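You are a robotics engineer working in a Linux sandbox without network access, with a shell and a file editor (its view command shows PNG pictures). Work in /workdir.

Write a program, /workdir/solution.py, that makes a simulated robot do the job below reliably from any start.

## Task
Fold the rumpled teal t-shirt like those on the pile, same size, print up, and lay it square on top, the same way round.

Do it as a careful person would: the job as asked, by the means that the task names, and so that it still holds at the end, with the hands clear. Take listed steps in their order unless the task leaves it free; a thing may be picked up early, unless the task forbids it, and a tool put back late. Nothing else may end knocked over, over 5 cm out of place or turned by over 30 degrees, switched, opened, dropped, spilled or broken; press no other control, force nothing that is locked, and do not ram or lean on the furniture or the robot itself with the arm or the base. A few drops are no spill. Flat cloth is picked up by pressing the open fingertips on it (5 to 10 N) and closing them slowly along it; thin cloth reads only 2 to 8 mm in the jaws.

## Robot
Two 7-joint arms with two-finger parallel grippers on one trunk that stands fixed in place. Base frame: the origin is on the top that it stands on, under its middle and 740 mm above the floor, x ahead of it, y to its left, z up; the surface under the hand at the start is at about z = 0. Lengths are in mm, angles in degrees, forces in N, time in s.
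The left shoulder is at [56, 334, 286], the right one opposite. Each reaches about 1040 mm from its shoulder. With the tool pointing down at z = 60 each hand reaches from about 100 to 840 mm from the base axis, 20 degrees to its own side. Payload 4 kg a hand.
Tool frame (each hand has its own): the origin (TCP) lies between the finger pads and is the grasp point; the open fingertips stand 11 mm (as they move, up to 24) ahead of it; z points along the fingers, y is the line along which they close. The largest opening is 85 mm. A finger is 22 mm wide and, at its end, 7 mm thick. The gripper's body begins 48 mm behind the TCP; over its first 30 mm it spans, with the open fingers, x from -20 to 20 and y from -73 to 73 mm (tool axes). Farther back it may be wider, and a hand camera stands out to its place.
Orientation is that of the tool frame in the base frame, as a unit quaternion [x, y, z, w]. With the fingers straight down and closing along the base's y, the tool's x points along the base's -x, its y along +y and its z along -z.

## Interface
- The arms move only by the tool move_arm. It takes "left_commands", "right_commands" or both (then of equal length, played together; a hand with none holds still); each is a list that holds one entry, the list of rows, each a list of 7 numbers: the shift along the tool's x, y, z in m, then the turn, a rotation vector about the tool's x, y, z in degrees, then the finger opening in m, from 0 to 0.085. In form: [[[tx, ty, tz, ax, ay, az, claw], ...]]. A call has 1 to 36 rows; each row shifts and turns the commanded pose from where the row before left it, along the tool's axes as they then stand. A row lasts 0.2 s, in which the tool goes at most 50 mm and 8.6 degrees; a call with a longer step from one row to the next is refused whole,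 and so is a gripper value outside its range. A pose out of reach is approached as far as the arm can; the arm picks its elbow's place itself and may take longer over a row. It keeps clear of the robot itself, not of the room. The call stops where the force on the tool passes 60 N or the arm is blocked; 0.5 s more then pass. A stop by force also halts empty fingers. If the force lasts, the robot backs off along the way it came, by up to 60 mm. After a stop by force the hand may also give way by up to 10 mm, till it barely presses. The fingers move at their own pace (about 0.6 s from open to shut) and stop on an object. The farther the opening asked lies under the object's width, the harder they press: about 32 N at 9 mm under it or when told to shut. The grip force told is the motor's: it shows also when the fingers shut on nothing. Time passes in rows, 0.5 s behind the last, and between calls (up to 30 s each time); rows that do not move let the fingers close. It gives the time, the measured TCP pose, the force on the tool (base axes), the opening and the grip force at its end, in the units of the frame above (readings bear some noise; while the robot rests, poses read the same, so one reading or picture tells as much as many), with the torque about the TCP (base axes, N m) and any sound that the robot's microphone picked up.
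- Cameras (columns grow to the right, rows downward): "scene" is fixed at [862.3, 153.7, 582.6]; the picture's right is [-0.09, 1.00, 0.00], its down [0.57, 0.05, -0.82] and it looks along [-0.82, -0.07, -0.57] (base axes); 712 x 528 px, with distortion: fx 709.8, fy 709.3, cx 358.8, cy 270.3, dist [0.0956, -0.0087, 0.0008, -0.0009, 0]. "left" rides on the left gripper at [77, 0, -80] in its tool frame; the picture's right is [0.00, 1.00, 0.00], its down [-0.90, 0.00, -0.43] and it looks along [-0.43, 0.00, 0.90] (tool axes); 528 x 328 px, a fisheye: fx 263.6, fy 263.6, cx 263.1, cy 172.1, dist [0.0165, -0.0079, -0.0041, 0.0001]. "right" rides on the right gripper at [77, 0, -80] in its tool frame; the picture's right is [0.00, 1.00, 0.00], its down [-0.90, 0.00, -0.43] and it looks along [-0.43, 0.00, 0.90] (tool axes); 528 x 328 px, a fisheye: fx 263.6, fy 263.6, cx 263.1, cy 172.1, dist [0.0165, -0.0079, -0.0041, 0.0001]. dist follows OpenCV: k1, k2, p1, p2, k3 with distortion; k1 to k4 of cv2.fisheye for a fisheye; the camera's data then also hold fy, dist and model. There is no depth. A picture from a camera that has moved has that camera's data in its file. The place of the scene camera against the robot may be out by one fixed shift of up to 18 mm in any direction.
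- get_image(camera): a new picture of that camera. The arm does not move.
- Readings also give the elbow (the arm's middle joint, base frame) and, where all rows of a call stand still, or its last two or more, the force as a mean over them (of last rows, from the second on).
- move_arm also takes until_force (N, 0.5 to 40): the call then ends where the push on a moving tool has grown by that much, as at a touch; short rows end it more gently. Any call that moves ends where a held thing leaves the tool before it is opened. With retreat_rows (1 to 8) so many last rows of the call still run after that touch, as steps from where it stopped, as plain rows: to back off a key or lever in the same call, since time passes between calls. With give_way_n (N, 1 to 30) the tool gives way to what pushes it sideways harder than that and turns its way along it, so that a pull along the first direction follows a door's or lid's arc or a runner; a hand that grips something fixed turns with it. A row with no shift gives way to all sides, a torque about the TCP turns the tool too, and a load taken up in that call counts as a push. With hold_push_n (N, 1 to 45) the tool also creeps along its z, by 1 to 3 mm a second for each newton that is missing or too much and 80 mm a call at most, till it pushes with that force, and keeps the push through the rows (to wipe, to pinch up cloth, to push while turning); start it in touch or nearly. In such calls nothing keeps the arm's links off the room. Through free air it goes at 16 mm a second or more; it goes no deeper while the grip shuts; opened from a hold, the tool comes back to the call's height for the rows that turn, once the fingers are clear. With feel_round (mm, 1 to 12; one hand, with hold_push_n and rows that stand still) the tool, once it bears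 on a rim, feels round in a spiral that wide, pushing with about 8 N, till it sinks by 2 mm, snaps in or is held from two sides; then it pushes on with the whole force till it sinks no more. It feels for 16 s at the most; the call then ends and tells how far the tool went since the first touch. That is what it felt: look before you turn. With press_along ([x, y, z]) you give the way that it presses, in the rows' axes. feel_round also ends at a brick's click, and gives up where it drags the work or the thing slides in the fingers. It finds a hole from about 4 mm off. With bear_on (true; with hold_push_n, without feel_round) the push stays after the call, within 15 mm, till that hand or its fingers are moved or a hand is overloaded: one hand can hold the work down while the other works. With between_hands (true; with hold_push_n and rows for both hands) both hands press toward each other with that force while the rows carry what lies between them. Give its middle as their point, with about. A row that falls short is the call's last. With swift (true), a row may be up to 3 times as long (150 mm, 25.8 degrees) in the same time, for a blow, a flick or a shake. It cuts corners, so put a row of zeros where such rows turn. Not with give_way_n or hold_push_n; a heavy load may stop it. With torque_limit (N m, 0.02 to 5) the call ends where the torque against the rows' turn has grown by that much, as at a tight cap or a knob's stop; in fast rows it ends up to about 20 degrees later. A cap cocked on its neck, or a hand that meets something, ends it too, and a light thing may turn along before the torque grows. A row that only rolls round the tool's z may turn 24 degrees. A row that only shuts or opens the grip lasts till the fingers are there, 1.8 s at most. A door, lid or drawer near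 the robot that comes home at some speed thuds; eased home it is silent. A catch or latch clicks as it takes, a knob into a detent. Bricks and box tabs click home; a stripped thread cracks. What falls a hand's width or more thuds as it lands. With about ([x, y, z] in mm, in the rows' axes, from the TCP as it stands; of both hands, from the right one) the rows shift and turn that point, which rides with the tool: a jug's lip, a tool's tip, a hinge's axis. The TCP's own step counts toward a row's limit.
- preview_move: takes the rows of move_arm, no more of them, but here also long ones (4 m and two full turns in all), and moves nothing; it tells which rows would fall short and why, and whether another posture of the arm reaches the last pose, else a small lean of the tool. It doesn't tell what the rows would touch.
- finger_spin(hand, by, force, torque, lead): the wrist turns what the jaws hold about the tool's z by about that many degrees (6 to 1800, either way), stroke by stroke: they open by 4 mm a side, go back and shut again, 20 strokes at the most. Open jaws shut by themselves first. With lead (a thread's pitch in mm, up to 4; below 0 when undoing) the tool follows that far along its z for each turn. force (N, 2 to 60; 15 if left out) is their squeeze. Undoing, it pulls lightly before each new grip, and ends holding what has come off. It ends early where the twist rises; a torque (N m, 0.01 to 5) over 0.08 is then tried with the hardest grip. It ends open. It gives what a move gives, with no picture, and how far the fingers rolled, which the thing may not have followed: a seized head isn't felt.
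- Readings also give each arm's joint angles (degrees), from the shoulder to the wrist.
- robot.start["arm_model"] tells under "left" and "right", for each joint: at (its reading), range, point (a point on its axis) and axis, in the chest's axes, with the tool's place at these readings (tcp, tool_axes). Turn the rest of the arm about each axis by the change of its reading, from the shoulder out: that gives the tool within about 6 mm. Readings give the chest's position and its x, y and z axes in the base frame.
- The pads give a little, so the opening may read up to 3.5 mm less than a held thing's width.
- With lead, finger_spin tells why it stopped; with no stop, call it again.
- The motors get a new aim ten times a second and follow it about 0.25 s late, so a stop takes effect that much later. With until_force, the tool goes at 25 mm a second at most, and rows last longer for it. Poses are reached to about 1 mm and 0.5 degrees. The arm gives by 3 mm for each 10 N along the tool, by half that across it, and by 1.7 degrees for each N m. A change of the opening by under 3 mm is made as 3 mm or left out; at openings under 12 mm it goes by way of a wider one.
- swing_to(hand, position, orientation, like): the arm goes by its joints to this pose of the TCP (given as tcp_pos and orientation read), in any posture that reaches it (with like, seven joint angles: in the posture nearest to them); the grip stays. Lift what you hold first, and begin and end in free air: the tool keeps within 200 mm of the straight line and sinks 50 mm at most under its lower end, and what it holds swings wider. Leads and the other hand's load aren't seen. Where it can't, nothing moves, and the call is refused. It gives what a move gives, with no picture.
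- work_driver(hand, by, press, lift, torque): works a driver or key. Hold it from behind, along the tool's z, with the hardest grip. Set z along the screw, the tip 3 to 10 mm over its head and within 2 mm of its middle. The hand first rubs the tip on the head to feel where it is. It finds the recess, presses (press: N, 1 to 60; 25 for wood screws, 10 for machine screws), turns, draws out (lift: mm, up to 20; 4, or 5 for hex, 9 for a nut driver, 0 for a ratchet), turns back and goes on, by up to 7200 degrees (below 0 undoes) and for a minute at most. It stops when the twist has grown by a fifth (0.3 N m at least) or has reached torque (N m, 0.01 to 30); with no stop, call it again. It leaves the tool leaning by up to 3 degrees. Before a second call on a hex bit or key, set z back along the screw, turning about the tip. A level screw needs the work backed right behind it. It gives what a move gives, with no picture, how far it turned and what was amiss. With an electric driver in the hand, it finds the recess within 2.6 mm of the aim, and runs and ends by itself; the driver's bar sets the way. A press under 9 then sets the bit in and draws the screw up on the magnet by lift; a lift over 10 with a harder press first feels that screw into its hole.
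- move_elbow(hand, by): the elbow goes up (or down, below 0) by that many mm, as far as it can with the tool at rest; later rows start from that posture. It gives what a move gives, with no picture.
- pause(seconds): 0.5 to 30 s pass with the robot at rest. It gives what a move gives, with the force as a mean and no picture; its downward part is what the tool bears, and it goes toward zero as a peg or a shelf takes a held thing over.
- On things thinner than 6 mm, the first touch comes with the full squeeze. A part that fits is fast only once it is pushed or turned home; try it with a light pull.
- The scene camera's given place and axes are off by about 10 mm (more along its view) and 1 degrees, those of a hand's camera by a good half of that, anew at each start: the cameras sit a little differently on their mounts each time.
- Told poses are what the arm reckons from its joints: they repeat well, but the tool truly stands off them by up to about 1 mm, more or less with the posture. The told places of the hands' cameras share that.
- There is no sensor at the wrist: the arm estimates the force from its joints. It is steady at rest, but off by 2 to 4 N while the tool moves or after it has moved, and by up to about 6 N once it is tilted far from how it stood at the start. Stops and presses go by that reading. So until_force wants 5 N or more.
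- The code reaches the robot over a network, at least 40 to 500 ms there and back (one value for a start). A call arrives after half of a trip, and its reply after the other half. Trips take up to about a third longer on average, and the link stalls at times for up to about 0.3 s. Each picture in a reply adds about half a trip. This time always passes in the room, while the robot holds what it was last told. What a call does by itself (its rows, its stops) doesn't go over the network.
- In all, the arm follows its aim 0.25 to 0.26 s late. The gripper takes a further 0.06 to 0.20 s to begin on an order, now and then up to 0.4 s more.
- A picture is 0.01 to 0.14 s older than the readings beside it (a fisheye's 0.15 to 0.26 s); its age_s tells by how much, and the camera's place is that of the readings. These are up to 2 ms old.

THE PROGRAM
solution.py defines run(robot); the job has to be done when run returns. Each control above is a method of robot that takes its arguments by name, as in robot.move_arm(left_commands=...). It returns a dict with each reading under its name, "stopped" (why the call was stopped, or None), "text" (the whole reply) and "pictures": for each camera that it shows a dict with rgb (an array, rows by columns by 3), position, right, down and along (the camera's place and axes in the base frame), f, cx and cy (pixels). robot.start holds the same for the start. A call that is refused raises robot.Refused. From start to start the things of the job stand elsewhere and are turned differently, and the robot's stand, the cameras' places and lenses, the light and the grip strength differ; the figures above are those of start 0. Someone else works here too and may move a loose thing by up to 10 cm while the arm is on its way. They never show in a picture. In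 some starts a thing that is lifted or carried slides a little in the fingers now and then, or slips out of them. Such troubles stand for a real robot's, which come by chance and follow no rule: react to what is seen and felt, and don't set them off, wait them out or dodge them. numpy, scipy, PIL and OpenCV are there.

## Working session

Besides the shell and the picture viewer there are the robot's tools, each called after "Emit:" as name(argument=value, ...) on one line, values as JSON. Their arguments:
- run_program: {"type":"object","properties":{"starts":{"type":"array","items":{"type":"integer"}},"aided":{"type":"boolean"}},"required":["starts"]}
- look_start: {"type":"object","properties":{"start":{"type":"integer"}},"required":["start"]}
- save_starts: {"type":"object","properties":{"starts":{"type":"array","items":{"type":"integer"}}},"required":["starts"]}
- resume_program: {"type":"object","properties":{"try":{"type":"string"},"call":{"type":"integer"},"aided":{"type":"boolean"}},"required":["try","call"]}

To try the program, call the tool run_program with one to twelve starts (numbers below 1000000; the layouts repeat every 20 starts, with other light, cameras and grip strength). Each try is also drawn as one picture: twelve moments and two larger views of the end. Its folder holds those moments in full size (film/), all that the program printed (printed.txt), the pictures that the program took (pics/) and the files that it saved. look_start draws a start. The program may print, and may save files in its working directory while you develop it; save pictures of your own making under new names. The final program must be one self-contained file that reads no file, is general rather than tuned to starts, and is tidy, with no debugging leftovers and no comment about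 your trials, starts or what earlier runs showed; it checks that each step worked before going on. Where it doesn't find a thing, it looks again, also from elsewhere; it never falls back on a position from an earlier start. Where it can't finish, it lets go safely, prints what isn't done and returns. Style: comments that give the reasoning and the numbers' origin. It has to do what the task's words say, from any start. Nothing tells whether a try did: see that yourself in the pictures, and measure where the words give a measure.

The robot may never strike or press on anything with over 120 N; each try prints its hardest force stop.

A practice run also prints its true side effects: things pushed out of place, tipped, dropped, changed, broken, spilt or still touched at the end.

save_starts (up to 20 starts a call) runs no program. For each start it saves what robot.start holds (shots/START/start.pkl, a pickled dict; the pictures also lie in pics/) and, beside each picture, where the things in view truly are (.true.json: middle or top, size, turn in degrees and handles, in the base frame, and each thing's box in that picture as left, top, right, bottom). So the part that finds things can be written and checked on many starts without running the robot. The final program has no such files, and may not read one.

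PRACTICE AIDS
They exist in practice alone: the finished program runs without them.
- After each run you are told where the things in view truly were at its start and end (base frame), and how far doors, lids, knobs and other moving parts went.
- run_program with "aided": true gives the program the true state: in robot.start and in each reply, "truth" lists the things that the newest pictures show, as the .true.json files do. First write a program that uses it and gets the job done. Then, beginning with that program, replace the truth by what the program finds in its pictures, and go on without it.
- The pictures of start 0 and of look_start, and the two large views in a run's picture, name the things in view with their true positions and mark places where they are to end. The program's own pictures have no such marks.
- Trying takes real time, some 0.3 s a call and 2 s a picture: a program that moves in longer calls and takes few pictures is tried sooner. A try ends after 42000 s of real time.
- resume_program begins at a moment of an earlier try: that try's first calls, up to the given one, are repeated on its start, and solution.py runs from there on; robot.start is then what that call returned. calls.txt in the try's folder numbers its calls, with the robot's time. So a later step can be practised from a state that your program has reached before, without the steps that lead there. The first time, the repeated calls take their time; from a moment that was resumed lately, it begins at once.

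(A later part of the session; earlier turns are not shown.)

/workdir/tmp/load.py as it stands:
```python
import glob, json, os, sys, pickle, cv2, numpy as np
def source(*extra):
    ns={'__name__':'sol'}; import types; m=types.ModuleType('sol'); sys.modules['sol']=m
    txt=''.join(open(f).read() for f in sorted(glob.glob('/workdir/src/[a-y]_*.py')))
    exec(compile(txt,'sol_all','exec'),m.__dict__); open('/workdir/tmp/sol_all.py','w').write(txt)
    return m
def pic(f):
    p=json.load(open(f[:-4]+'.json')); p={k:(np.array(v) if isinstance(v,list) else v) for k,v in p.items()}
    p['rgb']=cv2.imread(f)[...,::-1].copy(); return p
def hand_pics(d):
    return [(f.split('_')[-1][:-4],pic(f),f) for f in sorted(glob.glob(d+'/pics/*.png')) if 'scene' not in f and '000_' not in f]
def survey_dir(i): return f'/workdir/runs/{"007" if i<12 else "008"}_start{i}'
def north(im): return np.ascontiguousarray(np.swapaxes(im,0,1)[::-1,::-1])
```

```bash
cd /workdir && cat src/c_views.py src/e_shirt.py
```

```text
# ---------------------------------------------------------------- pictures

class Grid:
    """A map of the table top: columns run along x, rows along y."""

    def __init__(self, low, high, step):
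        self.low, self.step = np.array(low, float), step
        xs, ys = (np.arange(a, b, step) for a, b in zip(low, high))
        self.xy = np.stack(np.meshgrid(xs, ys), -1)
        self.shape = self.xy.shape[:2]

    @classmethod
    def round(cls, middle, reach, step):
        return cls(middle - reach, middle + reach, step)

    def place(self, cells):
        return self.low + np.asarray(cells, float) * self.step

    def cell(self, xy):
        return (np.asarray(xy, float) - self.low) / self.step

    def read(self, image, xy):
        c = self.cell(xy)
        return ndimage.map_coordinates(image, [c[..., 1].ravel(), c[..., 0].ravel()], order=1,
                                       mode="nearest").reshape(c.shape[:-1])

    def paint(self, polygon):
        mask = np.zeros(self.shape, np.uint8)
        cv2.fillPoly(mask, [np.round(self.cell(polygon) * 16).astype(np.int32)], 1, shift=4)
        return mask > 0

    def depth(self, mask):
        """Distance to the mask's border in mm, below zero outside it."""
        inner, outer = (cv2.distanceTransform(m.astype(np.uint8), cv2.DIST_L2, cv2.DIST_MASK_PRECISE)
                        for m in (mask, ~mask))
        return np.where(mask, inner - 0.5, 0.5 - outer) * self.step


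class View:
    """A picture from a hand's fisheye. mount: that camera's true shift (mm) and turn
    (degrees) against its told place, in its own axes."""

    def __init__(self, hand, picture, mount):
        self.hand, self.picture, self.mount = hand, picture, mount
        # Exposure differs from picture to picture, so the table's hue is taken from each.
        rgb = picture["rgb"].astype(np.float32)
        hues = greenness(rgb)[(greenness(rgb) < -0.08) & (rgb[..., 0] > 80) & (rgb[..., 2] < 0.55 * rgb[..., 0])]
        self.wood_hue = np.median(hues) if len(hues) else -0.2

    def is_wood(self, rgb):
        return (greenness(rgb) < 0.6 * self.wood_hue) & (rgb[..., 0] > 60) & (rgb[..., 2] < 0.55 * rgb[..., 0])

    def frame(self, mount=None):
        mount = self.mount if mount is None else mount
        axes = np.column_stack([self.picture[k] for k in ("right", "down", "along")])
        return self.picture["position"] + axes @ mount[:3], axes @ Rotation.from_rotvec(mount[3:], degrees=True).as_matrix()

    def pixels(self, points):
        origin, axes = self.frame()
        pic, local = self.picture, (points - origin) @ axes
        radius = np.hypot(local[..., 0], local[..., 1]) + 1e-9
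        angle = np.arctan2(radius, local[..., 2])
        scale = angle * np.polyval([*pic["dist"][::-1], 1], angle ** 2) / radius
        u, v = pic["cx"] + pic["f"] * scale * local[..., 0], pic["cy"] + pic["fy"] * scale * local[..., 1]
        height, width = pic["rgb"].shape[:2]
        # Past 1.05 rad the lens's rim darkens the picture.
        return u, v, (angle < 1.05) & (u > 1) & (u < width - 2) & (v > 1) & (v < height - 2)

    def flatten(self, grid, z=0.0):
        """The picture as it lies on the level z, and which cells it shows."""
        u, v, shown = self.pixels(np.dstack([grid.xy, np.full(grid.shape, z)]))
        rgb = cv2.remap(self.picture["rgb"].astype(np.float32), u.astype(np.float32), v.astype(np.float32), cv2.INTER_LINEAR)
        return rgb, shown

    def rays(self, points):
        """Directions to base-frame points, in the camera's axes."""
        origin, axes = self.frame()
        return (points - origin) @ axes

    def land(self, rays, z=0.0, mount=None):
        origin, axes = self.frame(mount)
        way = rays @ axes.T
        return origin[:2] + way[..., :2] * ((z - origin[2]) / way[..., 2:])


def greenness(rgb):
    """About +0.2 on the teal cloth, -0.25 on the wood and 0 on all that is grey, in any light."""
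    return (rgb[..., 1] - rgb[..., 0]) / (rgb.sum(-1) + 30)


def is_cloth(rgb):
    return (greenness(rgb) > 0.05) & (rgb[..., 2] > 1.05 * rgb[..., 0]) & (rgb[..., 1] > 25)


def disc(radius):
    return cv2.getStructuringElement(cv2.MORPH_ELLIPSE, (2 * radius + 1, 2 * radius + 1))


def grow(mask, cells):
    """The mask grown by so many cells, or shrunk if that is below zero."""
    change = cv2.dilate if cells > 0 else cv2.erode
    return change(mask.astype(np.uint8), disc(abs(int(cells)))) > 0


def patches(mask):
    """The mask's connected parts, largest first."""
    count, labels, stats, _ = cv2.connectedComponentsWithStats(mask.astype(np.uint8), connectivity=4)
    return [labels == k for k in sorted(range(1, count), key=lambda k: -stats[k, cv2.CC_STAT_AREA])[:12]]


def grain_matches(views, grid):
    """Pairs of spots of wood grain that two views share: (view, view, place, place, weight)."""
    half, slack = 14, 10
    grains, clear = [], []
    for view in views:
        rgb, shown = view.flatten(grid)
        light = np.log(rgb[..., 1] + 10)
        grains.append(cv2.GaussianBlur(light, (0, 0), 1.0) - cv2.GaussianBlur(light, (0, 0), 5))
        near = np.linalg.norm(grid.xy - view.frame()[0][:2], axis=-1) < view.frame()[0][2]
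        whole = grow(grow(view.is_wood(rgb), 1), -1) & shown & near
        clear.append(cv2.erode(whole.astype(np.uint8), np.ones((2 * half + 13,) * 2), borderValue=0) > 0)
    edge = half + slack
    for a, b in itertools.combinations(range(len(views)), 2):
        spots = np.argwhere((clear[a] & clear[b])[edge:-edge:20, edge:-edge:20]) * 20 + edge
        for r, c in spots[::1 + len(spots) // 60]:
            score = cv2.matchTemplate(grains[b][r - edge:r + edge + 1, c - edge:c + edge + 1],
                                      grains[a][r - half:r + half + 1, c - half:c + half + 1], cv2.TM_CCOEFF_NORMED)
            _, best, _, (i, j) = cv2.minMaxLoc(score)
            if best < 0.7 or not (0 < i < 2 * slack and 0 < j < 2 * slack):
                continue
            # Along the grain the peak is flat, so its curvature weighs each direction.
            s = score[j - 1:j + 2, i - 1:i + 2].astype(float)
            cross = (s[2, 2] + s[0, 0] - s[0, 2] - s[2, 0]) / 4
            curve = -np.array([[s[1, 0] - 2 * s[1, 1] + s[1, 2], cross], [cross, s[0, 1] - 2 * s[1, 1] + s[2, 1]]])
            if np.linalg.eigvalsh(curve)[0] > 0.004:
                shift = np.linalg.solve(curve, [(s[1, 2] - s[1, 0]) / 2, (s[2, 1] - s[0, 1]) / 2]) + (i - slack, j - slack)
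                yield a, b, grid.place((c, r)), grid.place(np.add((c, r), shift)), np.linalg.cholesky(curve / 0.1).T


def calibrate(views, mounts, grid):
    """Find how the hand cameras truly sit, so that all views agree on the wood's grain."""
    found = list(grain_matches(views, grid))
    if len(found) < 30:
        return None
    first, second, here, there, weight = (np.array(part) for part in zip(*found))
    sights = [(k, which, pick, views[k].rays(np.column_stack([spots[pick], np.zeros(pick.sum())])))
              for which, (index, spots) in enumerate(((first, here), (second, there)))
              for k in range(len(views)) for pick in [index == k] if pick.any()]
    # The mounts are said to be off by some 6 mm and 0.6 degrees.
    spread = np.tile([4, 4, 4, 0.4, 0.4, 0.4], 2)

    def misfit(x):
        landed = np.zeros((2, len(found), 2))
        for k, which, pick, rays in sights:
            landed[which, pick] = views[k].land(rays, mount=x.reshape(2, 6)[HANDS.index(views[k].hand)])
        return np.concatenate([np.einsum("nij,nj->ni", weight, landed[0] - landed[1]).ravel(), x / spread])

    best = optimize.least_squares(misfit, np.concatenate([mounts[h] for h in HANDS]), loss="soft_l1", x_scale=spread)
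    for h, mount in zip(HANDS, best.x.reshape(2, 6)):
        mounts[h][:] = mount
    return float(np.median(np.abs(best.fun)))


# ---------------------------------------------------------------- the shirt's outline

# Half the outline of the shirt lying flat, in mm along it from the hem and across from its middle:
# hem corner, armpit, the cuff's two corners, shoulder, the collar's side, back of the neck.
HALF_OUTLINE = np.array([(0, 0), (0, 155), (246, 157), (238, 197), (311, 250), (380, 135), (422, 53), (413, 0)], float)
OUTLINE = np.vstack([HALF_OUTLINE[:-1] * (1, -1), HALF_OUTLINE[:0:-1]])
HEM_CORNER, SLEEVE_TIP, LENGTH = HALF_OUTLINE[1], HALF_OUTLINE[4], 422.0
# The inner finger is set down this far inside an edge: enough for a firm hold, little enough to lie flat again.
INSET = 24.0
SIDE_INSETS = np.array([(-4, -INSET), (15, -INSET)])


def trace(polygon, step):
    """Evenly spaced points round a counter-clockwise polygon, and the outward direction at each."""
    loop = np.vstack([polygon, polygon[:1]])
    run = np.concatenate([[0], np.cumsum(norm(np.diff(loop, axis=0)))])

    def sample(shift):
        return np.stack([np.interp(np.arange(0, run[-1], step) + shift, run, c, period=run[-1]) for c in loop.T], -1)
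    return sample(0), -left_of(unit(sample(10) - sample(-10)))


class Cloth:
    """The shirt as it is seen lying on the table."""

    def __init__(self, sight, mask):
        self.sight, self.grid, self.mask = sight, sight.grid, mask
        self.points, self.ink = self.grid.xy[mask], self.grid.xy[mask & sight.ink]
        self.middle, self.area = self.points.mean(0), len(self.points) * self.grid.step ** 2
        border = max(cv2.findContours(mask.astype(np.uint8), cv2.RETR_EXTERNAL, cv2.CHAIN_APPROX_NONE)[0], key=len)
        border = self.grid.place(border[:, 0])
        border = ndimage.gaussian_filter1d(border[::-1], 1.5, axis=0, mode="wrap")
        self.edge, self.normal = trace(border, 3.0)
        # The border runs through the outermost cells' middles.
        self.edge += self.normal * self.grid.step / 2
        self.tree = spatial.cKDTree(np.column_stack([self.edge, 22 * self.normal]))

    def ends(self):
        """The two points of the outline that lie farthest apart."""
        apart = norm(self.edge[:, None] - self.edge)
        return self.edge[list(np.unravel_index(np.argmax(apart), apart.shape))]

    def outermost(self, way, near=None, within=60.0):
        """The outline's point that lies farthest in that direction, of those near a place."""
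        edge = self.edge if near is None else self.edge[norm(self.edge - near) < max(within, norm(self.edge - near).min() + 10)]
        return edge[np.argmax(edge @ way)]

    def within(self, spot):
        """The nearest place where a finger is wholly on the cloth."""
        inner = self.grid.xy[grow(self.mask, -round(FINGER_HALF_WIDTH / self.grid.step))]
        return inner[np.argmin(norm(inner - spot))] if len(inner) else spot

    def run(self, spot, way):
        """How far the cloth goes on from that spot in that direction."""
        steps = np.arange(0.0, 600, 2)
        return steps[np.argmin(self.grid.read(self.mask * 1.0, spot + steps[:, None] * way) > 0.5)]

    def bite(self, corner, misses):
        """Where to pinch that corner, farther in after pinches that came up empty, and the bearing in which it points."""
        inward = unit(self.points[norm(self.points - corner) < 45].mean(0) - corner)
        return self.within(corner + inward * (INSET + 8 * min(misses, 2))), float(bearing(-inward))

    def fit(self, outline):
        """Where a shape lies of which at least a part shows in the outline. Best first."""
        points, normals = trace(outline, 10.0)
        centre, grid, guesses = points.mean(0), Grid.round(self.middle, 300, 10.0), []
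        for heading in range(0, 360, 4):
            # Each pair of points that face the same way votes for a place.
            turn = Place(np.zeros(2), heading)
            i, j = np.nonzero(turn.world(normals) @ self.normal[::2].T > 0.97)
            votes = np.histogram2d(*grid.cell(self.edge[::2][j] - turn.world(points - centre)[i]).T, np.arange(61) - 0.5)[0]
            votes = ndimage.gaussian_filter(votes, 1.0)
            for cell in np.argwhere((votes == ndimage.maximum_filter(votes, 7)) & (votes > 0.7 * votes.max())):
                guesses.append((votes[tuple(cell)], Place(grid.place(cell) - turn.world(centre), heading)))
        chosen = []
        for _, guess in sorted(guesses, key=lambda guess: -guess[0]):
            if len(chosen) < 24 and not any(abs(wrap(guess.heading - c.heading)) < 9 and norm(guess.world(centre) - c.world(centre)) < 30
                                            for c in chosen):
                chosen.append(guess)
        return sorted((Fit(self, outline, guess) for guess in chosen), key=lambda fit: -fit.score)


class Fit:
    """A shape laid over the cloth's outline, starting from a guess, and how well it agrees."""

    def __init__(self, cloth, outline, place):
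        self.cloth = cloth
        points, normals = trace(outline, 6.0)
        for reach in (25, 20, 16, 13, 12, 12):
            here, facing = place.world(points), Place(np.zeros(2), place.heading).world(normals)
            apart, nearest = cloth.tree.query(np.column_stack([here, 22 * facing]))
            agrees = np.exp(-(apart / reach) ** 2)
            pivot = here.mean(0)
            slopes = np.column_stack([facing, dot(left_of(here - pivot), facing) / 200])
            weighted = slopes.T * agrees
            step = np.linalg.solve(weighted @ slopes + 0.5 * np.eye(3), weighted @ dot(cloth.edge[nearest] - here, facing))
            turn = np.degrees(step[2] / 200)
            place = Place(Place(pivot + step[:2], turn).world(place.origin - pivot), place.heading + turn)
        self.place = place
        inside = cloth.grid.paint(place.world(outline))
        cell = cloth.grid.step ** 2
        self.stray = (cloth.mask & ~grow(inside, round(10 / cloth.grid.step))).sum() * cell
        self.missing = (~cloth.mask & grow(inside, -round(10 / cloth.grid.step))).sum() * cell
        # The length of outline that agrees; cloth outside the shape counts against it.
        self.score = 6.0 * agrees.sum() - self.stray / 40

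    def corner(self, spot, facing, within=60.0):
        """The cloth's outermost point near that spot of the shape and in that direction, both in the shape's frame."""
        return self.place.local(self.cloth.outermost(Place(np.zeros(2), self.place.heading).world(facing), self.place.world(spot), within))

    def side_corners(self, side):
        return np.array([self.corner(SLEEVE_TIP * (1, side), (0.15, side), 90.0), self.corner(HEM_CORNER * (1, side), (-1, side))])

    def side_misfits(self, side):
        """How far the sleeve's tip and the hem's corner on that side are from where they belong."""
        return norm(self.side_corners(side) - np.array([SLEEVE_TIP, HEM_CORNER]) * (1, side))

    def side_picks(self, side):
        """Where to pinch those two."""
        return np.array([self.cloth.within(pick) for pick in self.place.world(self.side_corners(side) + SIDE_INSETS * (1, side))])

    def end(self, across, way):
        """How far along the cloth ends on that line, toward the collar (way 1) or the hem (-1)."""
        local = self.place.local(self.cloth.edge)
        return local[np.argmax(way * local[:, 0] - 10 * excess(np.abs(local[:, 1] - across) - 5)), 0]

    def ridges(self):
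        """How much of the flat shirt's body is lighter or darker than its surroundings by over 4 percent, as slopes
        are; the middle of the worst ridge; and the direction across that."""
        grid, bands = self.cloth.grid, []

        def blur(image, mm):
            return cv2.GaussianBlur(image * 1.0, (0, 0), mm / grid.step)

        for view in self.cloth.sight.views:
            rgb, shown = view.flatten(grid, 4.0)
            part = grow(is_cloth(rgb) & shown, -5) & self.cloth.mask
            fine, wide = (blur(np.log(rgb[..., 1] + 1) * part, mm) / (blur(part, mm) + 1e-6) for mm in (7, 30))
            bands.append(np.ma.array(fine - wide, mask=~part))
        band = np.ma.median(np.ma.stack(bands), 0).filled(0)
        # The sleeves' seams are dark too, and are left out.
        body = grid.paint(self.place.world([(15, -135), (230, -135), (260, -105), (385, -95), (385, 95), (260, 105), (230, 135), (15, 135)]))
        down, right = (slope * (body & grow(self.cloth.mask, -7)) for slope in np.gradient(band))
        # Squared as complex numbers, the slopes on a ridge's two flanks add up.
        grain = blur(right ** 2 - down ** 2, 30) + 2j * blur(right * down, 30)
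        worst = np.unravel_index(np.argmax(np.abs(grain)), grid.shape)
        return (np.abs(band) > 0.04)[body].sum() * grid.step ** 2, grid.xy[worst], np.degrees(np.angle(grain[worst])) / 2
```

```bash
cd /workdir && cat src/e_sight.py src/dev.py; cat tmp/mk.sh tmp/xl.sh tmp/sm.sh tmp/om.py tmp/fin2.py tmp/tp.py tmp/ed.py
```

```text
# ---------------------------------------------------------------- what lies on the table

class Sight:
    """What several views agree on at the level z. A thing that stands higher covers different
    ground in each of them, so a cell is bare if any view shows wood there. hidden: a box to see past."""

    def __init__(self, views, grid, z, hidden=None):
        self.views, self.grid = views, grid
        self.wood, self.seen, teal = (np.zeros(grid.shape, bool) for _ in range(3))
        self.inks = []
        near = round(6 / grid.step)
        for view in views:
            rgb, shown = view.flatten(grid, z)
            if hidden is not None:
                block = np.vstack([at(hidden.corners(14), level) for level in (0.0, hidden.top + 4)])
                shadow = view.land(view.rays(block), z)
                shown &= ~grid.paint(shadow[spatial.ConvexHull(shadow).vertices])
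            green, cloth = greenness(rgb), grow(grow(is_cloth(rgb) & shown, -1), 1)
            # The blurred border is cut half way between the two colours.
            bare = shown & (green < -0.03) & grow(grow(view.is_wood(rgb), -1), near + 1)
            whole = ndimage.binary_fill_holes(grow(grow(cloth, 2 * near), -2 * near)) & ~bare
            ink = np.zeros(grid.shape, bool)
            if cloth.any():
                ink = grow(whole, -near) & (green < 0.5 * np.median(green[cloth])) & (rgb[..., 0] > 1.3 * np.median(rgb[cloth, 0]))
            self.wood |= bare
            self.seen |= bare | grow(whole, 1)
            teal |= whole
            self.inks.append(ink)
        self.cloth = ndimage.binary_fill_holes(grow(teal, 1) & ~self.wood)
        self.ink = np.any(self.inks, 0) & self.cloth

    def pieces(self, least):
        """The pieces of cloth that cover at least so many square mm, largest first."""
        return [piece for piece in patches(grow(grow(self.cloth, -1), 1)) if piece.sum() * self.grid.step ** 2 > least]


def box_round(points, top=0.0):
    middle, (a, b), angle = cv2.minAreaRect(points.astype(np.float32))
    return Box(np.array(middle), angle + 90 * (b > a), max(a, b), min(a, b), top)


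def print_level(views, middle):
    """The height at which the views agree on the print round that place, and how well they do (0 to 1)."""
    grid = Grid.round(middle, 170, 2.5)

    def agreement(z):
        inks = [ndimage.gaussian_filter(ink.astype(float), 1.0).ravel() for ink in Sight(views, grid, z).inks if ink.sum() > 150]
        if len(inks) < 2:
            return 0.0
        inks = unit(np.array(inks))
        return float((inks @ inks.T)[np.triu_indices(len(inks), 1)].mean())

    rough = max(np.arange(0.0, 150, 10), key=agreement)
    return max((agreement(z), z) for z in rough + np.arange(-8, 9, 2))[::-1]


def folded_shirt(views, middle, top=None):
    """How well the views agree on a print near that place, and the folded shirt that bears it; None if what is there isn't one."""
    top, agreement = print_level(views, middle) if top is None else (top, 1.0)
    # Its rounded edges reach out farthest some 10 mm below the top.
    sight = Sight(views, Grid.round(middle, 280, 1.5), top - 10)
    for piece in sorted(sight.pieces(15000), key=lambda piece: norm(sight.grid.xy[piece].mean(0) - middle))[:1]:
        points, ink = sight.grid.xy[piece], sight.grid.xy[piece & sight.ink]
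        box = box_round(points, top)
        if len(ink) < 200 or len(points) * sight.grid.step ** 2 < 0.82 * box.length * box.width or box.distance(middle) > 20:
            break
        # The print begins below the collar and runs on to the fold, so it lies off the middle, away from the collar.
        offset = box.local(ink.mean(0))
        if abs(offset[1]) > abs(offset[0]):
            box = replace(box, heading=box.heading + 90, length=box.width, width=box.length)
        return agreement, replace(box, heading=wrap(box.heading + 180 * (box.local(ink.mean(0))[0] > 0)))
    return agreement, None


class Table:
    """The table's top, and how much free room there is round each spot of it."""

    def __init__(self, views):
        self.grid = grid = Grid((-900, -1200), (1200, 1200), 4.0)
        sight = Sight(views, grid, 0.0)
        wood = patches(grow(grow(sight.wood, -2), 2))
        if not wood:
            raise Trouble("no table in sight")
        # The views show the top's rim too, which makes it look some 8 mm larger on every side.
        self.from_edge = -box_round(grid.xy[grow(wood[0], -1)]).distance(grid.xy) - 8
        self.pieces = [grid.xy[piece] for piece in sight.pieces(4000) if (self.from_edge[piece] > 0).mean() > 0.5]
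        # Where no view shows wood or cloth, something stands.
        free = np.any([view.is_wood(rgb) & shown for view in views for rgb, shown in [view.flatten(grid)]], 0) | grow(sight.cloth, 5)
        posts = np.min([norm(grid.xy - place) - radius for place, radius, *_ in POSTS], 0)
        fixtures = grow(grow(~free & (self.from_edge > 16) & (posts > 25), -1), 3)
        self.from_fixtures = ndimage.gaussian_filter(grid.depth(~fixtures).clip(-50, 400), 1.5)
        # Cloth and fingers give the fixtures a wide berth, as a light sign is soon knocked over.
        self.from_things = self.from_standing = np.minimum(self.from_fixtures - 30, posts)
        # Hanging cloth must not get between the columns or behind them.
        robot = [(-900, -385), (115, -385), (115, -260), (55, -100), (55, 100), (115, 260), (115, 385), (-900, 385)]
        self.from_robot = np.minimum(grid.depth(~grid.paint(robot)), self.from_fixtures)
        # shunned: the hands and spots at which a hand has failed to take hold.
        self.pile, self.shunned = None, []

    def mark(self, pile):
        # The lower shirts stick out from under the top one by a finger's width.
        self.pile, self.from_things = pile, np.minimum(self.from_standing, pile.distance(self.grid.xy) - 12)

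    def over_pile(self, points):
        return np.hypot(excess(self.pile.distance(points)), excess(points[..., 2] - self.pile.top))

    def over_fixtures(self, points):
        # What stands on a shop's table is taken to be 10 cm tall.
        return np.hypot(excess(self.grid.read(self.from_fixtures, points[..., :2])), excess(points[..., 2] - 100))

    def cells(self, xy):
        cells = np.clip(np.rint(self.grid.cell(xy)).astype(int), 0, np.array(self.grid.shape[::-1]) - 1)
        return cells[..., 1], cells[..., 0]

    def room(self, xy, overhang=0.0):
        """How far xy is from the nearest thing in the way, or from the table's edge moved out by overhang."""
        cells = self.cells(xy)
        return np.minimum(self.from_things[cells], self.from_edge[cells] + overhang)


def viewpoints(target, table, height, turn=0.0, apart=170.0):
    """Poses in which both cameras look down at the target, one from each side, with the fingers out of its way."""
    offsets = np.stack(np.meshgrid(*[np.arange(-600, 601, 30.0)] * 2), -1).reshape(-1, 2)
    poses, first = {}, None
    for h in sorted(HANDS, key=lambda h: norm(target - FOOT[h])):
        heading = np.full(len(offsets), bearing(target - FOOT[h]) + SIDE[h] * turn)
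        # The middle of the view that the fingers leave free is 15 degrees off the tool's axis, toward them.
        lean = toward(heading) * (15 + np.degrees(np.arctan2(-dot(offsets, toward(heading)), height)))[:, None]
        axes = tool_axes(heading, lean)
        p = at(target + offsets, height) - axes @ np.array([77.0, 0.0, -80.0])
        posture = Posture(h, p, heading, axes)
        fault = posture.faults(table).sum(-1) + (0 if first is None else posture.clash(first))
        k = np.argmin(norm(offsets - (0, SIDE[h] * apart)) + 30 * fault)
        poses[h] = Pose(p[k], heading[k], lean[k], 85.0)
        first = poses[h].posture(h)
    return poses


import time as _time, json as _json, re as _re
_T0 = _time.time()
_print = print
def print(*a):
    with open('log.txt', 'a') as f: _print(*a, file=f)
class Spy:
    """Development wrapper that logs every call."""
    def __init__(s, robot):
        s._r = robot; s.start = robot.start; s.Refused = robot.Refused; s.n = 0; s.truth = None; s.pile = None
        s._truth(robot.start)
    def _truth(s, st):
        for t in st.get('truth') or []:
            if t['name'] == 'toddler t-shirt': s.truth = t
            if t['name'].startswith('folded') and t['centre'][2] > 45: s.pile = t
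    def __getattr__(s, name):
        f = getattr(s._r, name)
        def call(**kw):
            try:
                st = f(**kw)
            except s.Refused as e:
                print('   REFUSED', name, e); raise
            s.n += 1; s._truth(st)
            extra = [l for l in st['text'].split('\n') if not l.startswith(('left_', 'right_', 'time_s', 'chest', 'pictures', 'stops so far')) and 'joints allow a turn' not in l]
            if 'left_tcp_pos' in st and name != 'preview_move':
                out = f"  #{s.n} {name} t={st['time_s']} real={_time.time()-_T0:.0f}"
                for h in ('left', 'right'):
                    if h + '_commands' in kw or kw.get('hand') == h:
                        out += f" | {h[0]} {np.round(st[h+'_tcp_pos']).astype(int).tolist()} F{np.round(st[h+'_force']).astype(int).tolist()} w{st[h+'_gripper_width']}/{st[h+'_gripper_force']:.0f} q{np.round(st[h+'_joint angles']).astype(int).tolist()}".replace(', ', ',')
                print(out, *extra)
            elif name == 'get_image':
                t = s.truth
                print(f"  #{s.n} image {kw['camera']}", '' if not t else _json.dumps({k: t[k] for k in ('own_corners', 'neck', 'lies_open', 'top_z')}).replace('.0,', ',').replace('.0]', ']').replace(' ', ''))
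            else:
                print(f"  #{s.n} {name}", *extra)
            return st
        return call
cat src/[a-y]_*.py src/dev.py "$@" > solution.py; date
grep -v 'swing_to t\|image\|preview\|^LOOK\|w8[45]\.[0-9]/0 .*w8[45]' /workdir/runs/$1_start$2/log.txt | sed -E 's/ q\[[^]]*\]//g; s/ real=[0-9]+//; s/([0-9]\.[0-9])[0-9]+/\1/g; s/Place\(origin=array\(//' | cut -c1-${W:-200}
# one line per look: bash tmp/sm.sh RUN START...
r=$1; shift
W=230 bash /workdir/tmp/lg.sh $r "$@" | sed -E 's/^fit ([0-9]+) .*stray ([0-9]+) missing ([0-9]+) (.*) (True|False) area ([0-9]*)[0-9]{3} len ([0-9]+)[.0-9]* ridges ?(.*)/fit \1 s\2 m\3 \4 \5 A\6 L\7 R\8/; s/^fit ([0-9]{3}) s[0-9]+ m[0-9]{5} .* (True|False) (A[0-9]+ L[0-9]+) R$/f\1 \3/; s/^HANDLE ([a-z_]*) call ([0-9]*) .*/>\1@\2/; s/^fold (-?1) ([0-9]+) .*stray/fold \2 s/; s/packet Box.*length=/packet /; s/, /,/g; s/ +/ /g; s/ REFUSED swing_to.*/refused/' | tr '\n' ' ' | sed 's/ ==/\n==/g'; echo
# montage of the looks: python3 tmp/om.py RUN SIZE start[:a-b] ...
import sys,glob,cv2,numpy as np
run=sys.argv[1]; size=int(sys.argv[2]); ims=[]; rows=[]
cols=max(1,1900//size)
for a in sys.argv[3:]:
    s,_,rg=a.partition(':'); fs=sorted(glob.glob(f'/workdir/runs/{run}_start{s}/o[0-9][0-9].png'))
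    if rg:
        want=set()
        for part in rg.split(','):
            lo,_,hi=part.partition('-'); want|=set(range(int(lo),int(hi or lo)+1))
        fs=[f for f in fs if int(f[-6:-4]) in want]
    for f in fs:
        im=cv2.resize(cv2.imread(f),(size,size),interpolation=cv2.INTER_AREA if size<440 else cv2.INTER_CUBIC); cv2.putText(im,f'{s}:{f[-6:-4]}',(3,16),0,0.55,(0,255,255),2); ims.append(im)
cols=min(cols,len(ims))
while len(ims)%cols: ims.append(np.zeros_like(ims[0]))
cv2.imwrite('/workdir/tmp/a.png',np.vstack([np.hstack(ims[i:i+cols]) for i in range(0,len(ims),cols)]))
# the last 4 hand pictures, flattened at a level, in the true pile's frame: python3 tmp/fin2.py RUN LEVEL start...
import sys; sys.path.insert(0,'/workdir/tmp')
from load import *
import tp
S=source(); run=sys.argv[1]; z=float(sys.argv[2]); rows=[]
for s in sys.argv[3:]:
    d=f'/workdir/runs/{run}_start{s}'; sv=pickle.load(open(d+'/survey.pkl','rb')); o,h=tp.pile(int(s))
    if o is None: o,h=sv['pile']['origin'],sv['pile']['heading']
    pl=S.Place(o,h); g=S.Grid((-160,-140),(160,140),0.9); g0=S.Grid((-160,-140),(160,140),0.9); g.xy=pl.world(g0.xy)
    fs=[f for f in sorted(glob.glob(d+'/pics/*.png')) if 'scene' not in f][-4:]; row=[]
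    for f in fs:
        hd=f.split('_')[-1][:-4]; v=S.View(hd,pic(f),sv['mounts'][hd]); im=v.flatten(g,z)[0][...,::-1].astype(np.uint8).copy()
        cv2.polylines(im,[g0.cell([(114.5,94.5),(-114.5,94.5),(-114.5,-94.5),(114.5,-94.5)]).astype(np.int32)],True,(0,0,255),1)
        im=north(im); c=pl.local(v.frame()[0]); cv2.putText(im,f'{s} {c[0]:.0f},{c[1]:.0f},{v.frame()[0][2]:.0f}',(3,16),0,0.5,(0,255,255),2); row.append(im)
    rows+=row[:int(os.environ.get('N',4))]
cols=min(len(rows),6)
while len(rows)%cols: rows.append(rows[0]*0)
cv2.imwrite('/workdir/tmp/a.png',np.vstack([np.hstack(rows[i:i+cols]) for i in range(0,len(rows),cols)]))
# truth of the top pile shirt per layout, and end truth of a run in the pile's frame
import json,glob,re,sys,pickle,numpy as np
def pile(s):
    for f in sorted(glob.glob(f'/workdir/shots/{s%20}/**/*.true.json',recursive=True)):
        d=json.load(open(f)); d=d if isinstance(d,list) else d['things']
        for t in d:
            if t['name'].startswith('folded') and t['centre'][2]>45: return np.array(t['centre'][:2]),t['yaw']+90
    return None,None
def loc(p,o,h):
    p=np.array(p,float); c,s=np.cos(np.radians(h)),np.sin(np.radians(h)); d=p[...,:2]-o
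    return np.round(np.stack([d[...,0]*c+d[...,1]*s,-d[...,0]*s+d[...,1]*c,p[...,2]],-1)).astype(int).tolist()
if __name__=='__main__':
  for s in map(int,sys.argv[2:]):
    d=f'/workdir/runs/{sys.argv[1]}_start{s}'; o,h=pile(s); sv=pickle.load(open(d+'/survey.pkl','rb'))['pile']
    if o is None: print(s,'no truth'); o,h=sv['origin'],sv['heading']
    t=json.loads(re.findall(r'image \w+ (\{.*\})',open(d+'/log.txt').read())[-1])
    print(s,'seen',loc([*sv['origin'],sv['top']],o,h),round((sv['heading']-h+180)%360-180,1),round(sv['length']),round(sv['width']),'| neck',loc(t['neck'],o,h),'corners',loc(t['own_corners'],o,h),t['top_z'])
def sub(f,a,b):
    f='/workdir/src/'+f if '/' not in f else f
    t=open(f).read(); assert t.count(a)==1,(f,a,t.count(a)); open(f,'w').write(t.replace(a,b))
def cut(f,a,b,new):
    f='/workdir/src/'+f if '/' not in f else f
    t=open(f).read(); i=t.index(a); j=t.index(b,i) if b else len(t); open(f,'w').write(t[:i]+new+t[j:])
```

Emit:
resume_program(try="015_start1", call=162, aided=true)

```text
start 1: the program ran to its end; ended at 1248 s after 197 calls; force stops 0; side effects: none; picture: runs/018_start1/film.png
truly, at the start (base frame, mm): toddler t-shirt middle [292.0, 15.0, 26.0], its own corners (two of the hem, then the upper outer ends) [[279.0, 29.0, 1.0], [283.0, -38.0, 1.0], [287.0, -80.0, 5.0], [267.0, 110.0, 1.0]], the middle of its top edge [240.0, -88.0, 1.0], 24% lying open; folded toddler t-shirt middle [536.0, 292.0, 52.0], turned 37.0 degrees; folded toddler t-shirt middle [535.0, 305.0, 31.0], turned 38.0 degrees; folded toddler t-shirt middle [536.0, 298.0, 10.0], turned 36.0 degrees; size sign middle [332.0, 686.0, 45.0], turned 45.0 degrees
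truly, at the end (base frame, mm): toddler t-shirt middle [539.0, 314.0, 75.0], its own corners (two of the hem, then the upper outer ends) [[449.0, 358.0, 83.0], [504.0, 414.0, 81.0], [490.0, 283.0, 83.0], [558.0, 366.0, 72.0]], the middle of its top edge [483.0, 384.0, 72.0], 25% lying open; folded toddler t-shirt middle [536.0, 292.0, 52.0], turned 37.0 degrees; folded toddler t-shirt middle [535.0, 305.0, 31.0], turned 38.0 degrees; folded toddler t-shirt middle [536.0, 298.0, 10.0], turned 36.0 degrees
```

```bash
cd /workdir && export OMP_NUM_THREADS=1; W=170 bash tmp/xl.sh 018 1 | grep -v 'move_arm' ; python3 tmp/om.py 018 380 1; python3 tmp/tp.py 018 1; ls runs/018_start1
```

```text
fit 1130 [436.4, 253.6]), heading=219.5) stray 0.0 missing 4812.0 [[5.0, 8.0], [14.0, 0.0]] False area 133896.0 len 514.1 ridges 14148.0
HANDLE stroke call 23 0.1 0.0 {'right': ([131.0, 55.0], [93.0, 30.0, 0.0]), 'left': ([313.0, 178.0], [313.0, 178.0, -3.0])}
fit 1307 [432.5, 253.4]), heading=220.0) stray 0.0 missing 1384.0 [[6.0, 8.0], [15.0, 2.0]] False area 135900.0 len 511.1 ridges 12112.0
HANDLE stroke call 40 0.1 0.0 {'right': ([148.0, 16.0], [118.0, -18.0, 0.0]), 'left': ([292.0, 182.0], [292.0, 182.0, -3.0])}
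fit 1305 [429.6, 247.7]), heading=218.9) stray 0.0 missing 132.0 [[7.0, 7.0], [20.0, 4.0]] False area 138328.0 len 510.2 ridges 7344.0
   REFUSED swing_to it found no way there; nothing moved
   REFUSED swing_to it found no way there; nothing moved
HANDLE stroke call 66 0.3 0.0 {'right': ([235.0, -93.0], [253.0, -134.0, 0.0]), 'left': ([143.0, 120.0], [143.0, 120.0, -3.0])}
fit 1207 [427.6, 238.5]), heading=220.3) stray 308.0 missing 1664.0 [[5.0, 8.0], [12.0, 2.0]] False area 137108.0 len 515.3 ridges 5420.0
HANDLE stroke call 83 0.3 0.0 {'right': ([88.0, 92.0], [45.0, 81.0, 0.0]), 'left': ([301.0, 149.0], [301.0, 149.0, -3.0])}
fit 1241 [415.2, 233.8]), heading=220.4) stray 16.0 missing 32.0 [[10.0, 1.0], [12.0, 1.0]] False area 140212.0 len 508.8 ridges 2276.0
HANDLE fold call 100 0.0 0.0 {'right': ([319.0, -134.0], [156.0, 53.0, 13.0]), 'left': ([491.0, 124.0], [435.0, 188.0, 13.0])}
fold [1] 1084 [419.3, 239.5]), heading=221.4) stray 192.0 missing 4.0
HANDLE slide call 117 0.1 0.0 {'left': ([438.0, 176.0], [511.0, 65.0, 0.0]), 'right': ([170.0, -64.0], [245.0, -178.0, 0.0])}
fold [1] 1132 [492.4, 132.4]), heading=221.6) stray 204.0 missing 0.0
HANDLE fold call 134 0.0 0.0 {'right': ([111.0, 85.0], [275.0, -103.0, 13.0]), 'left': ([395.0, 221.0], [449.0, 159.0, 13.0])}
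fold [1, -1] 1097 [497.8, 131.6]), heading=220.5) stray 0.0 missing 0.0
HANDLE fold call 151 3.8 1.4 {'left': ([527.0, 67.0], [256.0, -164.0, 22.0]), 'right': ([435.0, 167.0], [168.0, -61.0, 22.0])}
PILE Box(origin=array([535.3, 290.4]), heading=127.0, length=223.0, width=181.8, top=56.0)
packet Box(origin=array([261.8, -68.3]), heading=220.5, length=212.5, width=178.7, top=20.0) [202.4 -91.3] [419.1  88.7] hem 400.0
HANDLE stack call 179 5.3 0.2 {'right': ([256.0, -164.0], [551.0, 386.0, 76.0]), 'left': ([168.0, -61.0], [442.0, 304.0, 76.0])}
1 seen [-1, 1, 62] 1.2 215 182 | neck [105, -13, 72] corners [[105, 30, 83], [117, -48, 81], [20, 42, 83], [46, -62, 72]] 112.0
calls.txt
film
film.png
final.pkl
log.txt
o01.pkl
o01.png
o02.pkl
o02.png
o03.pkl
o03.png
o04.pkl
o04.png
o05.pkl
o05.png
o06.pkl
o06.png
o07.pkl
o07.png
o08.pkl
o08.png
o09.pkl
o09.png
o99.png
pics
printed.txt
solution.py
survey.pkl
```

View /workdir/tmp/a.png

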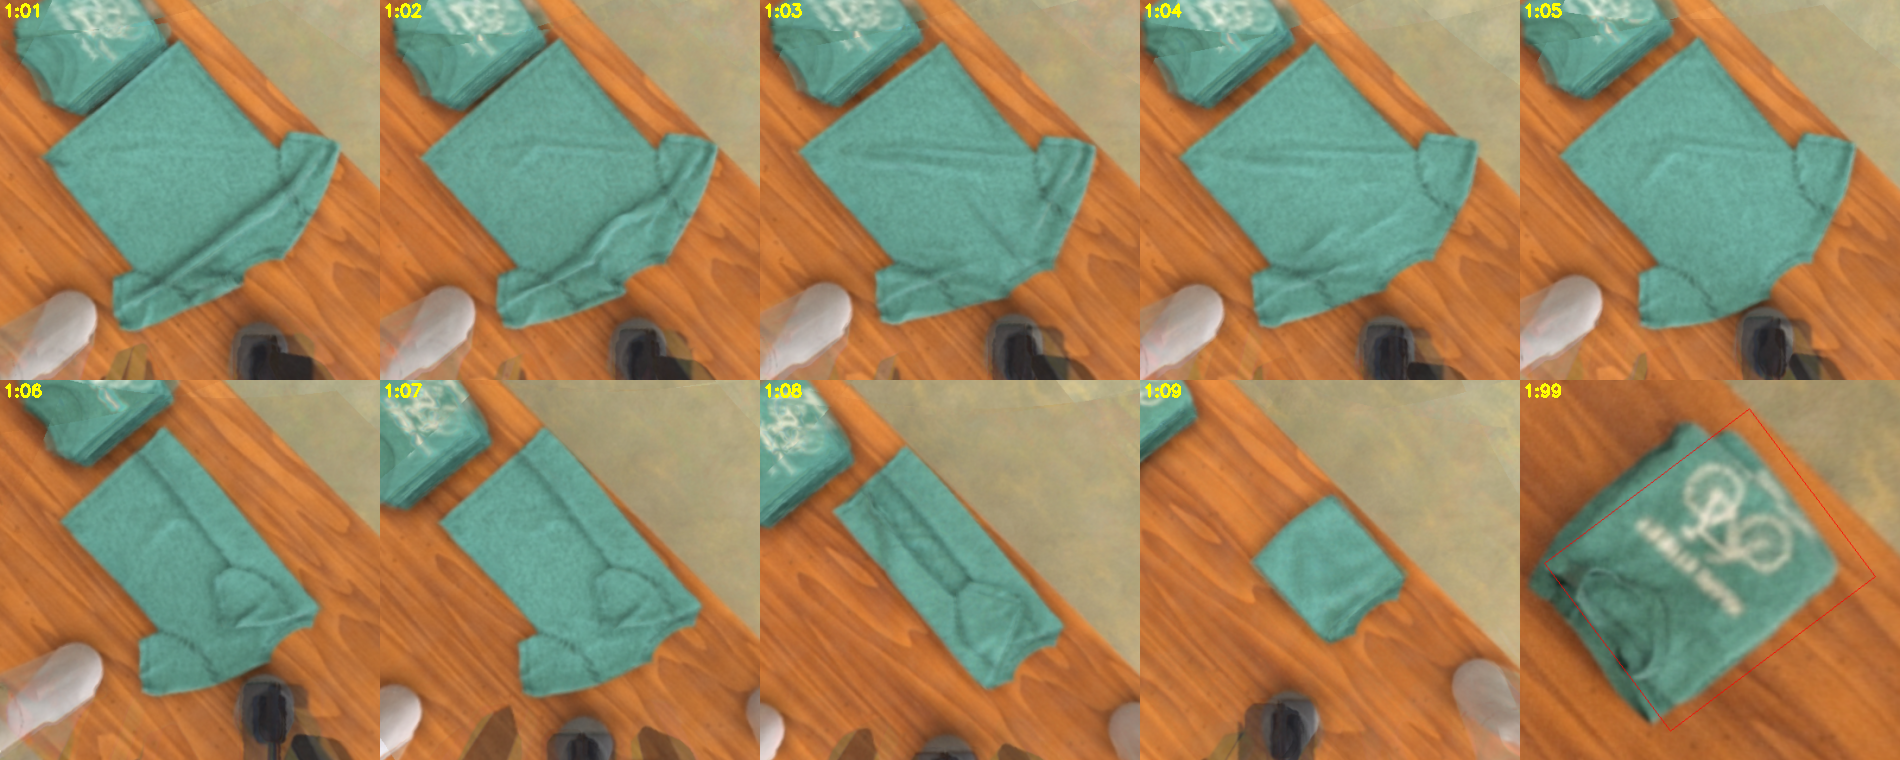

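```bash
cd /workdir && export OMP_NUM_THREADS=1; W=200 bash tmp/xl.sh 018 1 | tail -32 | cut -c1-200; python3 tmp/fin2.py 018 75 1; ls runs/018_start1/film
```

```text
  #101 move_arm t=932.7 | l [501,112,68] F[0,0,0] w32.1/0 | r [329,-146,68] F[0,2,-1] w32.1/0
  #102 move_arm t=935.7 | l [492,122,26] F[0,-2,4] w2.7/44 | r [320,-133,27] F[3,-2,8] w2.4/44
  #103 move_arm t=938.8 | l [435,188,37] F[0,-1,0] w2.7/44 | r [156,54,38] F[1,0,0] w2.4/44
  #104 move_arm t=941.6 | l [410,218,198] F[1,0,-1] w32.1/0 | r [131,83,198] F[0,0,0] w32.1/0
fold [1] 1084 [419.3, 239.5]), heading=221.4) stray 192.0 missing 4.0
HANDLE slide call 117 0.1 0.0 {'left': ([438.0, 176.0], [511.0, 65.0, 0.0]), 'right': ([170.0, -64.0], [245.0, -178.0, 0.0])}
  #118 move_arm t=1013.6 | l [439,176,70] F[-1,0,1] w0.0/34 | r [170,-63,70] F[0,0,0] w0.0/36
  #119 move_arm t=1015.2 | l [438,175,28] F[-1,2,8] w0.0/33 | r [170,-63,29] F[0,-1,10] w0.0/36
  #120 move_arm t=1019.8 | l [511,65,28] F[0,2,6] w0.0/34 | r [247,-174,28] F[-2,4,10] w0.0/36
  #121 move_arm t=1021.8 | l [512,65,186] F[-1,0,-1] w0.0/34 | r [247,-176,186] F[0,-1,0] w0.0/36
fold [1] 1132 [492.4, 132.4]), heading=221.6) stray 204.0 missing 0.0
HANDLE fold call 134 0.0 0.0 {'right': ([111.0, 85.0], [275.0, -103.0, 13.0]), 'left': ([395.0, 221.0], [449.0, 159.0, 13.0])}
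  #135 move_arm t=1063.9 | l [384,233,67] F[-1,0,2] w31.5/0 | r [102,98,69] F[1,0,1] w32.1/0
  #136 move_arm t=1066.9 | l [395,222,26] F[-2,2,7] w2.4/44 | r [112,88,28] F[-1,2,6] w2.4/43
  #137 move_arm t=1069.9 | l [449,160,38] F[0,-1,1] w2.4/44 | r [276,-103,37] F[0,2,1] w2.4/44
  #138 move_arm t=1072.9 | l [475,128,197] F[-1,0,-2] w32.1/0 | r [302,-134,197] F[0,0,0] w32.1/0
fold [1, -1] 1097 [497.8, 131.6]), heading=220.5) stray 0.0 missing 0.0
HANDLE fold call 151 3.8 1.4 {'left': ([527.0, 67.0], [256.0, -164.0, 22.0]), 'right': ([435.0, 167.0], [168.0, -61.0, 22.0])}
  #152 move_arm t=1117.8 | l [540,80,69] F[0,0,0] w35.7/0 | r [437,186,72] F[0,0,0] w36.3/0
  #153 move_arm t=1120.8 | l [527,69,28] F[1,2,7] w3.3/41 | r [430,171,30] F[2,3,7] w2.7/35
  #154 move_arm t=1125.6 | l [258,-165,46] F[0,0,-2] w3.3/40 | r [164,-61,48] F[1,1,1] w2.4/34
  #155 move_arm t=1128.5 | l [258,-166,37] F[-1,0,3] w3.3/40 | r [165,-61,39] F[0,-1,2] w2.4/34 stopped in row 9 (left hand): the force on the tool changed by as much as was asked; the commanded pose 
  #156 move_arm t=1131.3 | l [245,-175,206] F[-1,1,0] w36.0/0 | r [150,-72,207] F[0,1,0] w36.0/0
PILE Box(origin=array([535.3, 290.4]), heading=127.0, length=223.0, width=181.8, top=56.0)
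packet Box(origin=array([261.8, -68.3]), heading=220.5, length=212.5, width=178.7, top=20.0) [202.4 -91.3] [419.1  88.7] hem 400.0
HANDLE stack call 179 5.3 0.2 {'right': ([256.0, -164.0], [551.0, 386.0, 76.0]), 'left': ([168.0, -61.0], [442.0, 304.0, 76.0])}
  #180 move_arm t=1205.5 | l [149,-82,71] F[-2,0,0] w48.3/0 | r [244,-192,73] F[1,2,2] w48.3/0
  #181 move_arm t=1208.5 | l [166,-71,31] F[-2,-1,9] w4.8/43 | r [260,-177,30] F[-2,-2,17] w6.9/22
  #182 move_arm t=1213.7 | l [545,160,281] F[1,2,0] w4.5/44 | r [652,232,280] F[0,0,0] w6.3/19
  #183 move_arm t=1216.5 | l [440,301,104] F[1,-1,5] w4.8/44 | r [550,373,104] F[0,-2,4] w6.3/19
  #184 move_arm t=1218.9 | l [440,301,100] F[0,0,7] w4.8/44 | r [550,373,104] F[0,-1,2] w6.3/20 stopped in row 7 (left hand): the force on the tool changed by as much as was asked; the commanded pose 
  #185 move_arm t=1221.8 | l [414,338,260] F[-1,0,0] w48.3/0 | r [524,405,255] F[3,1,0] w48.0/0
00_602s.png
01_634s.png
02_712s.png
03_754s.png
04_799s.png
05_845s.png
06_946s.png
07_1008s.png
08_1062s.png
09_1118s.png
10_1246s.png
11_1248s.png
```

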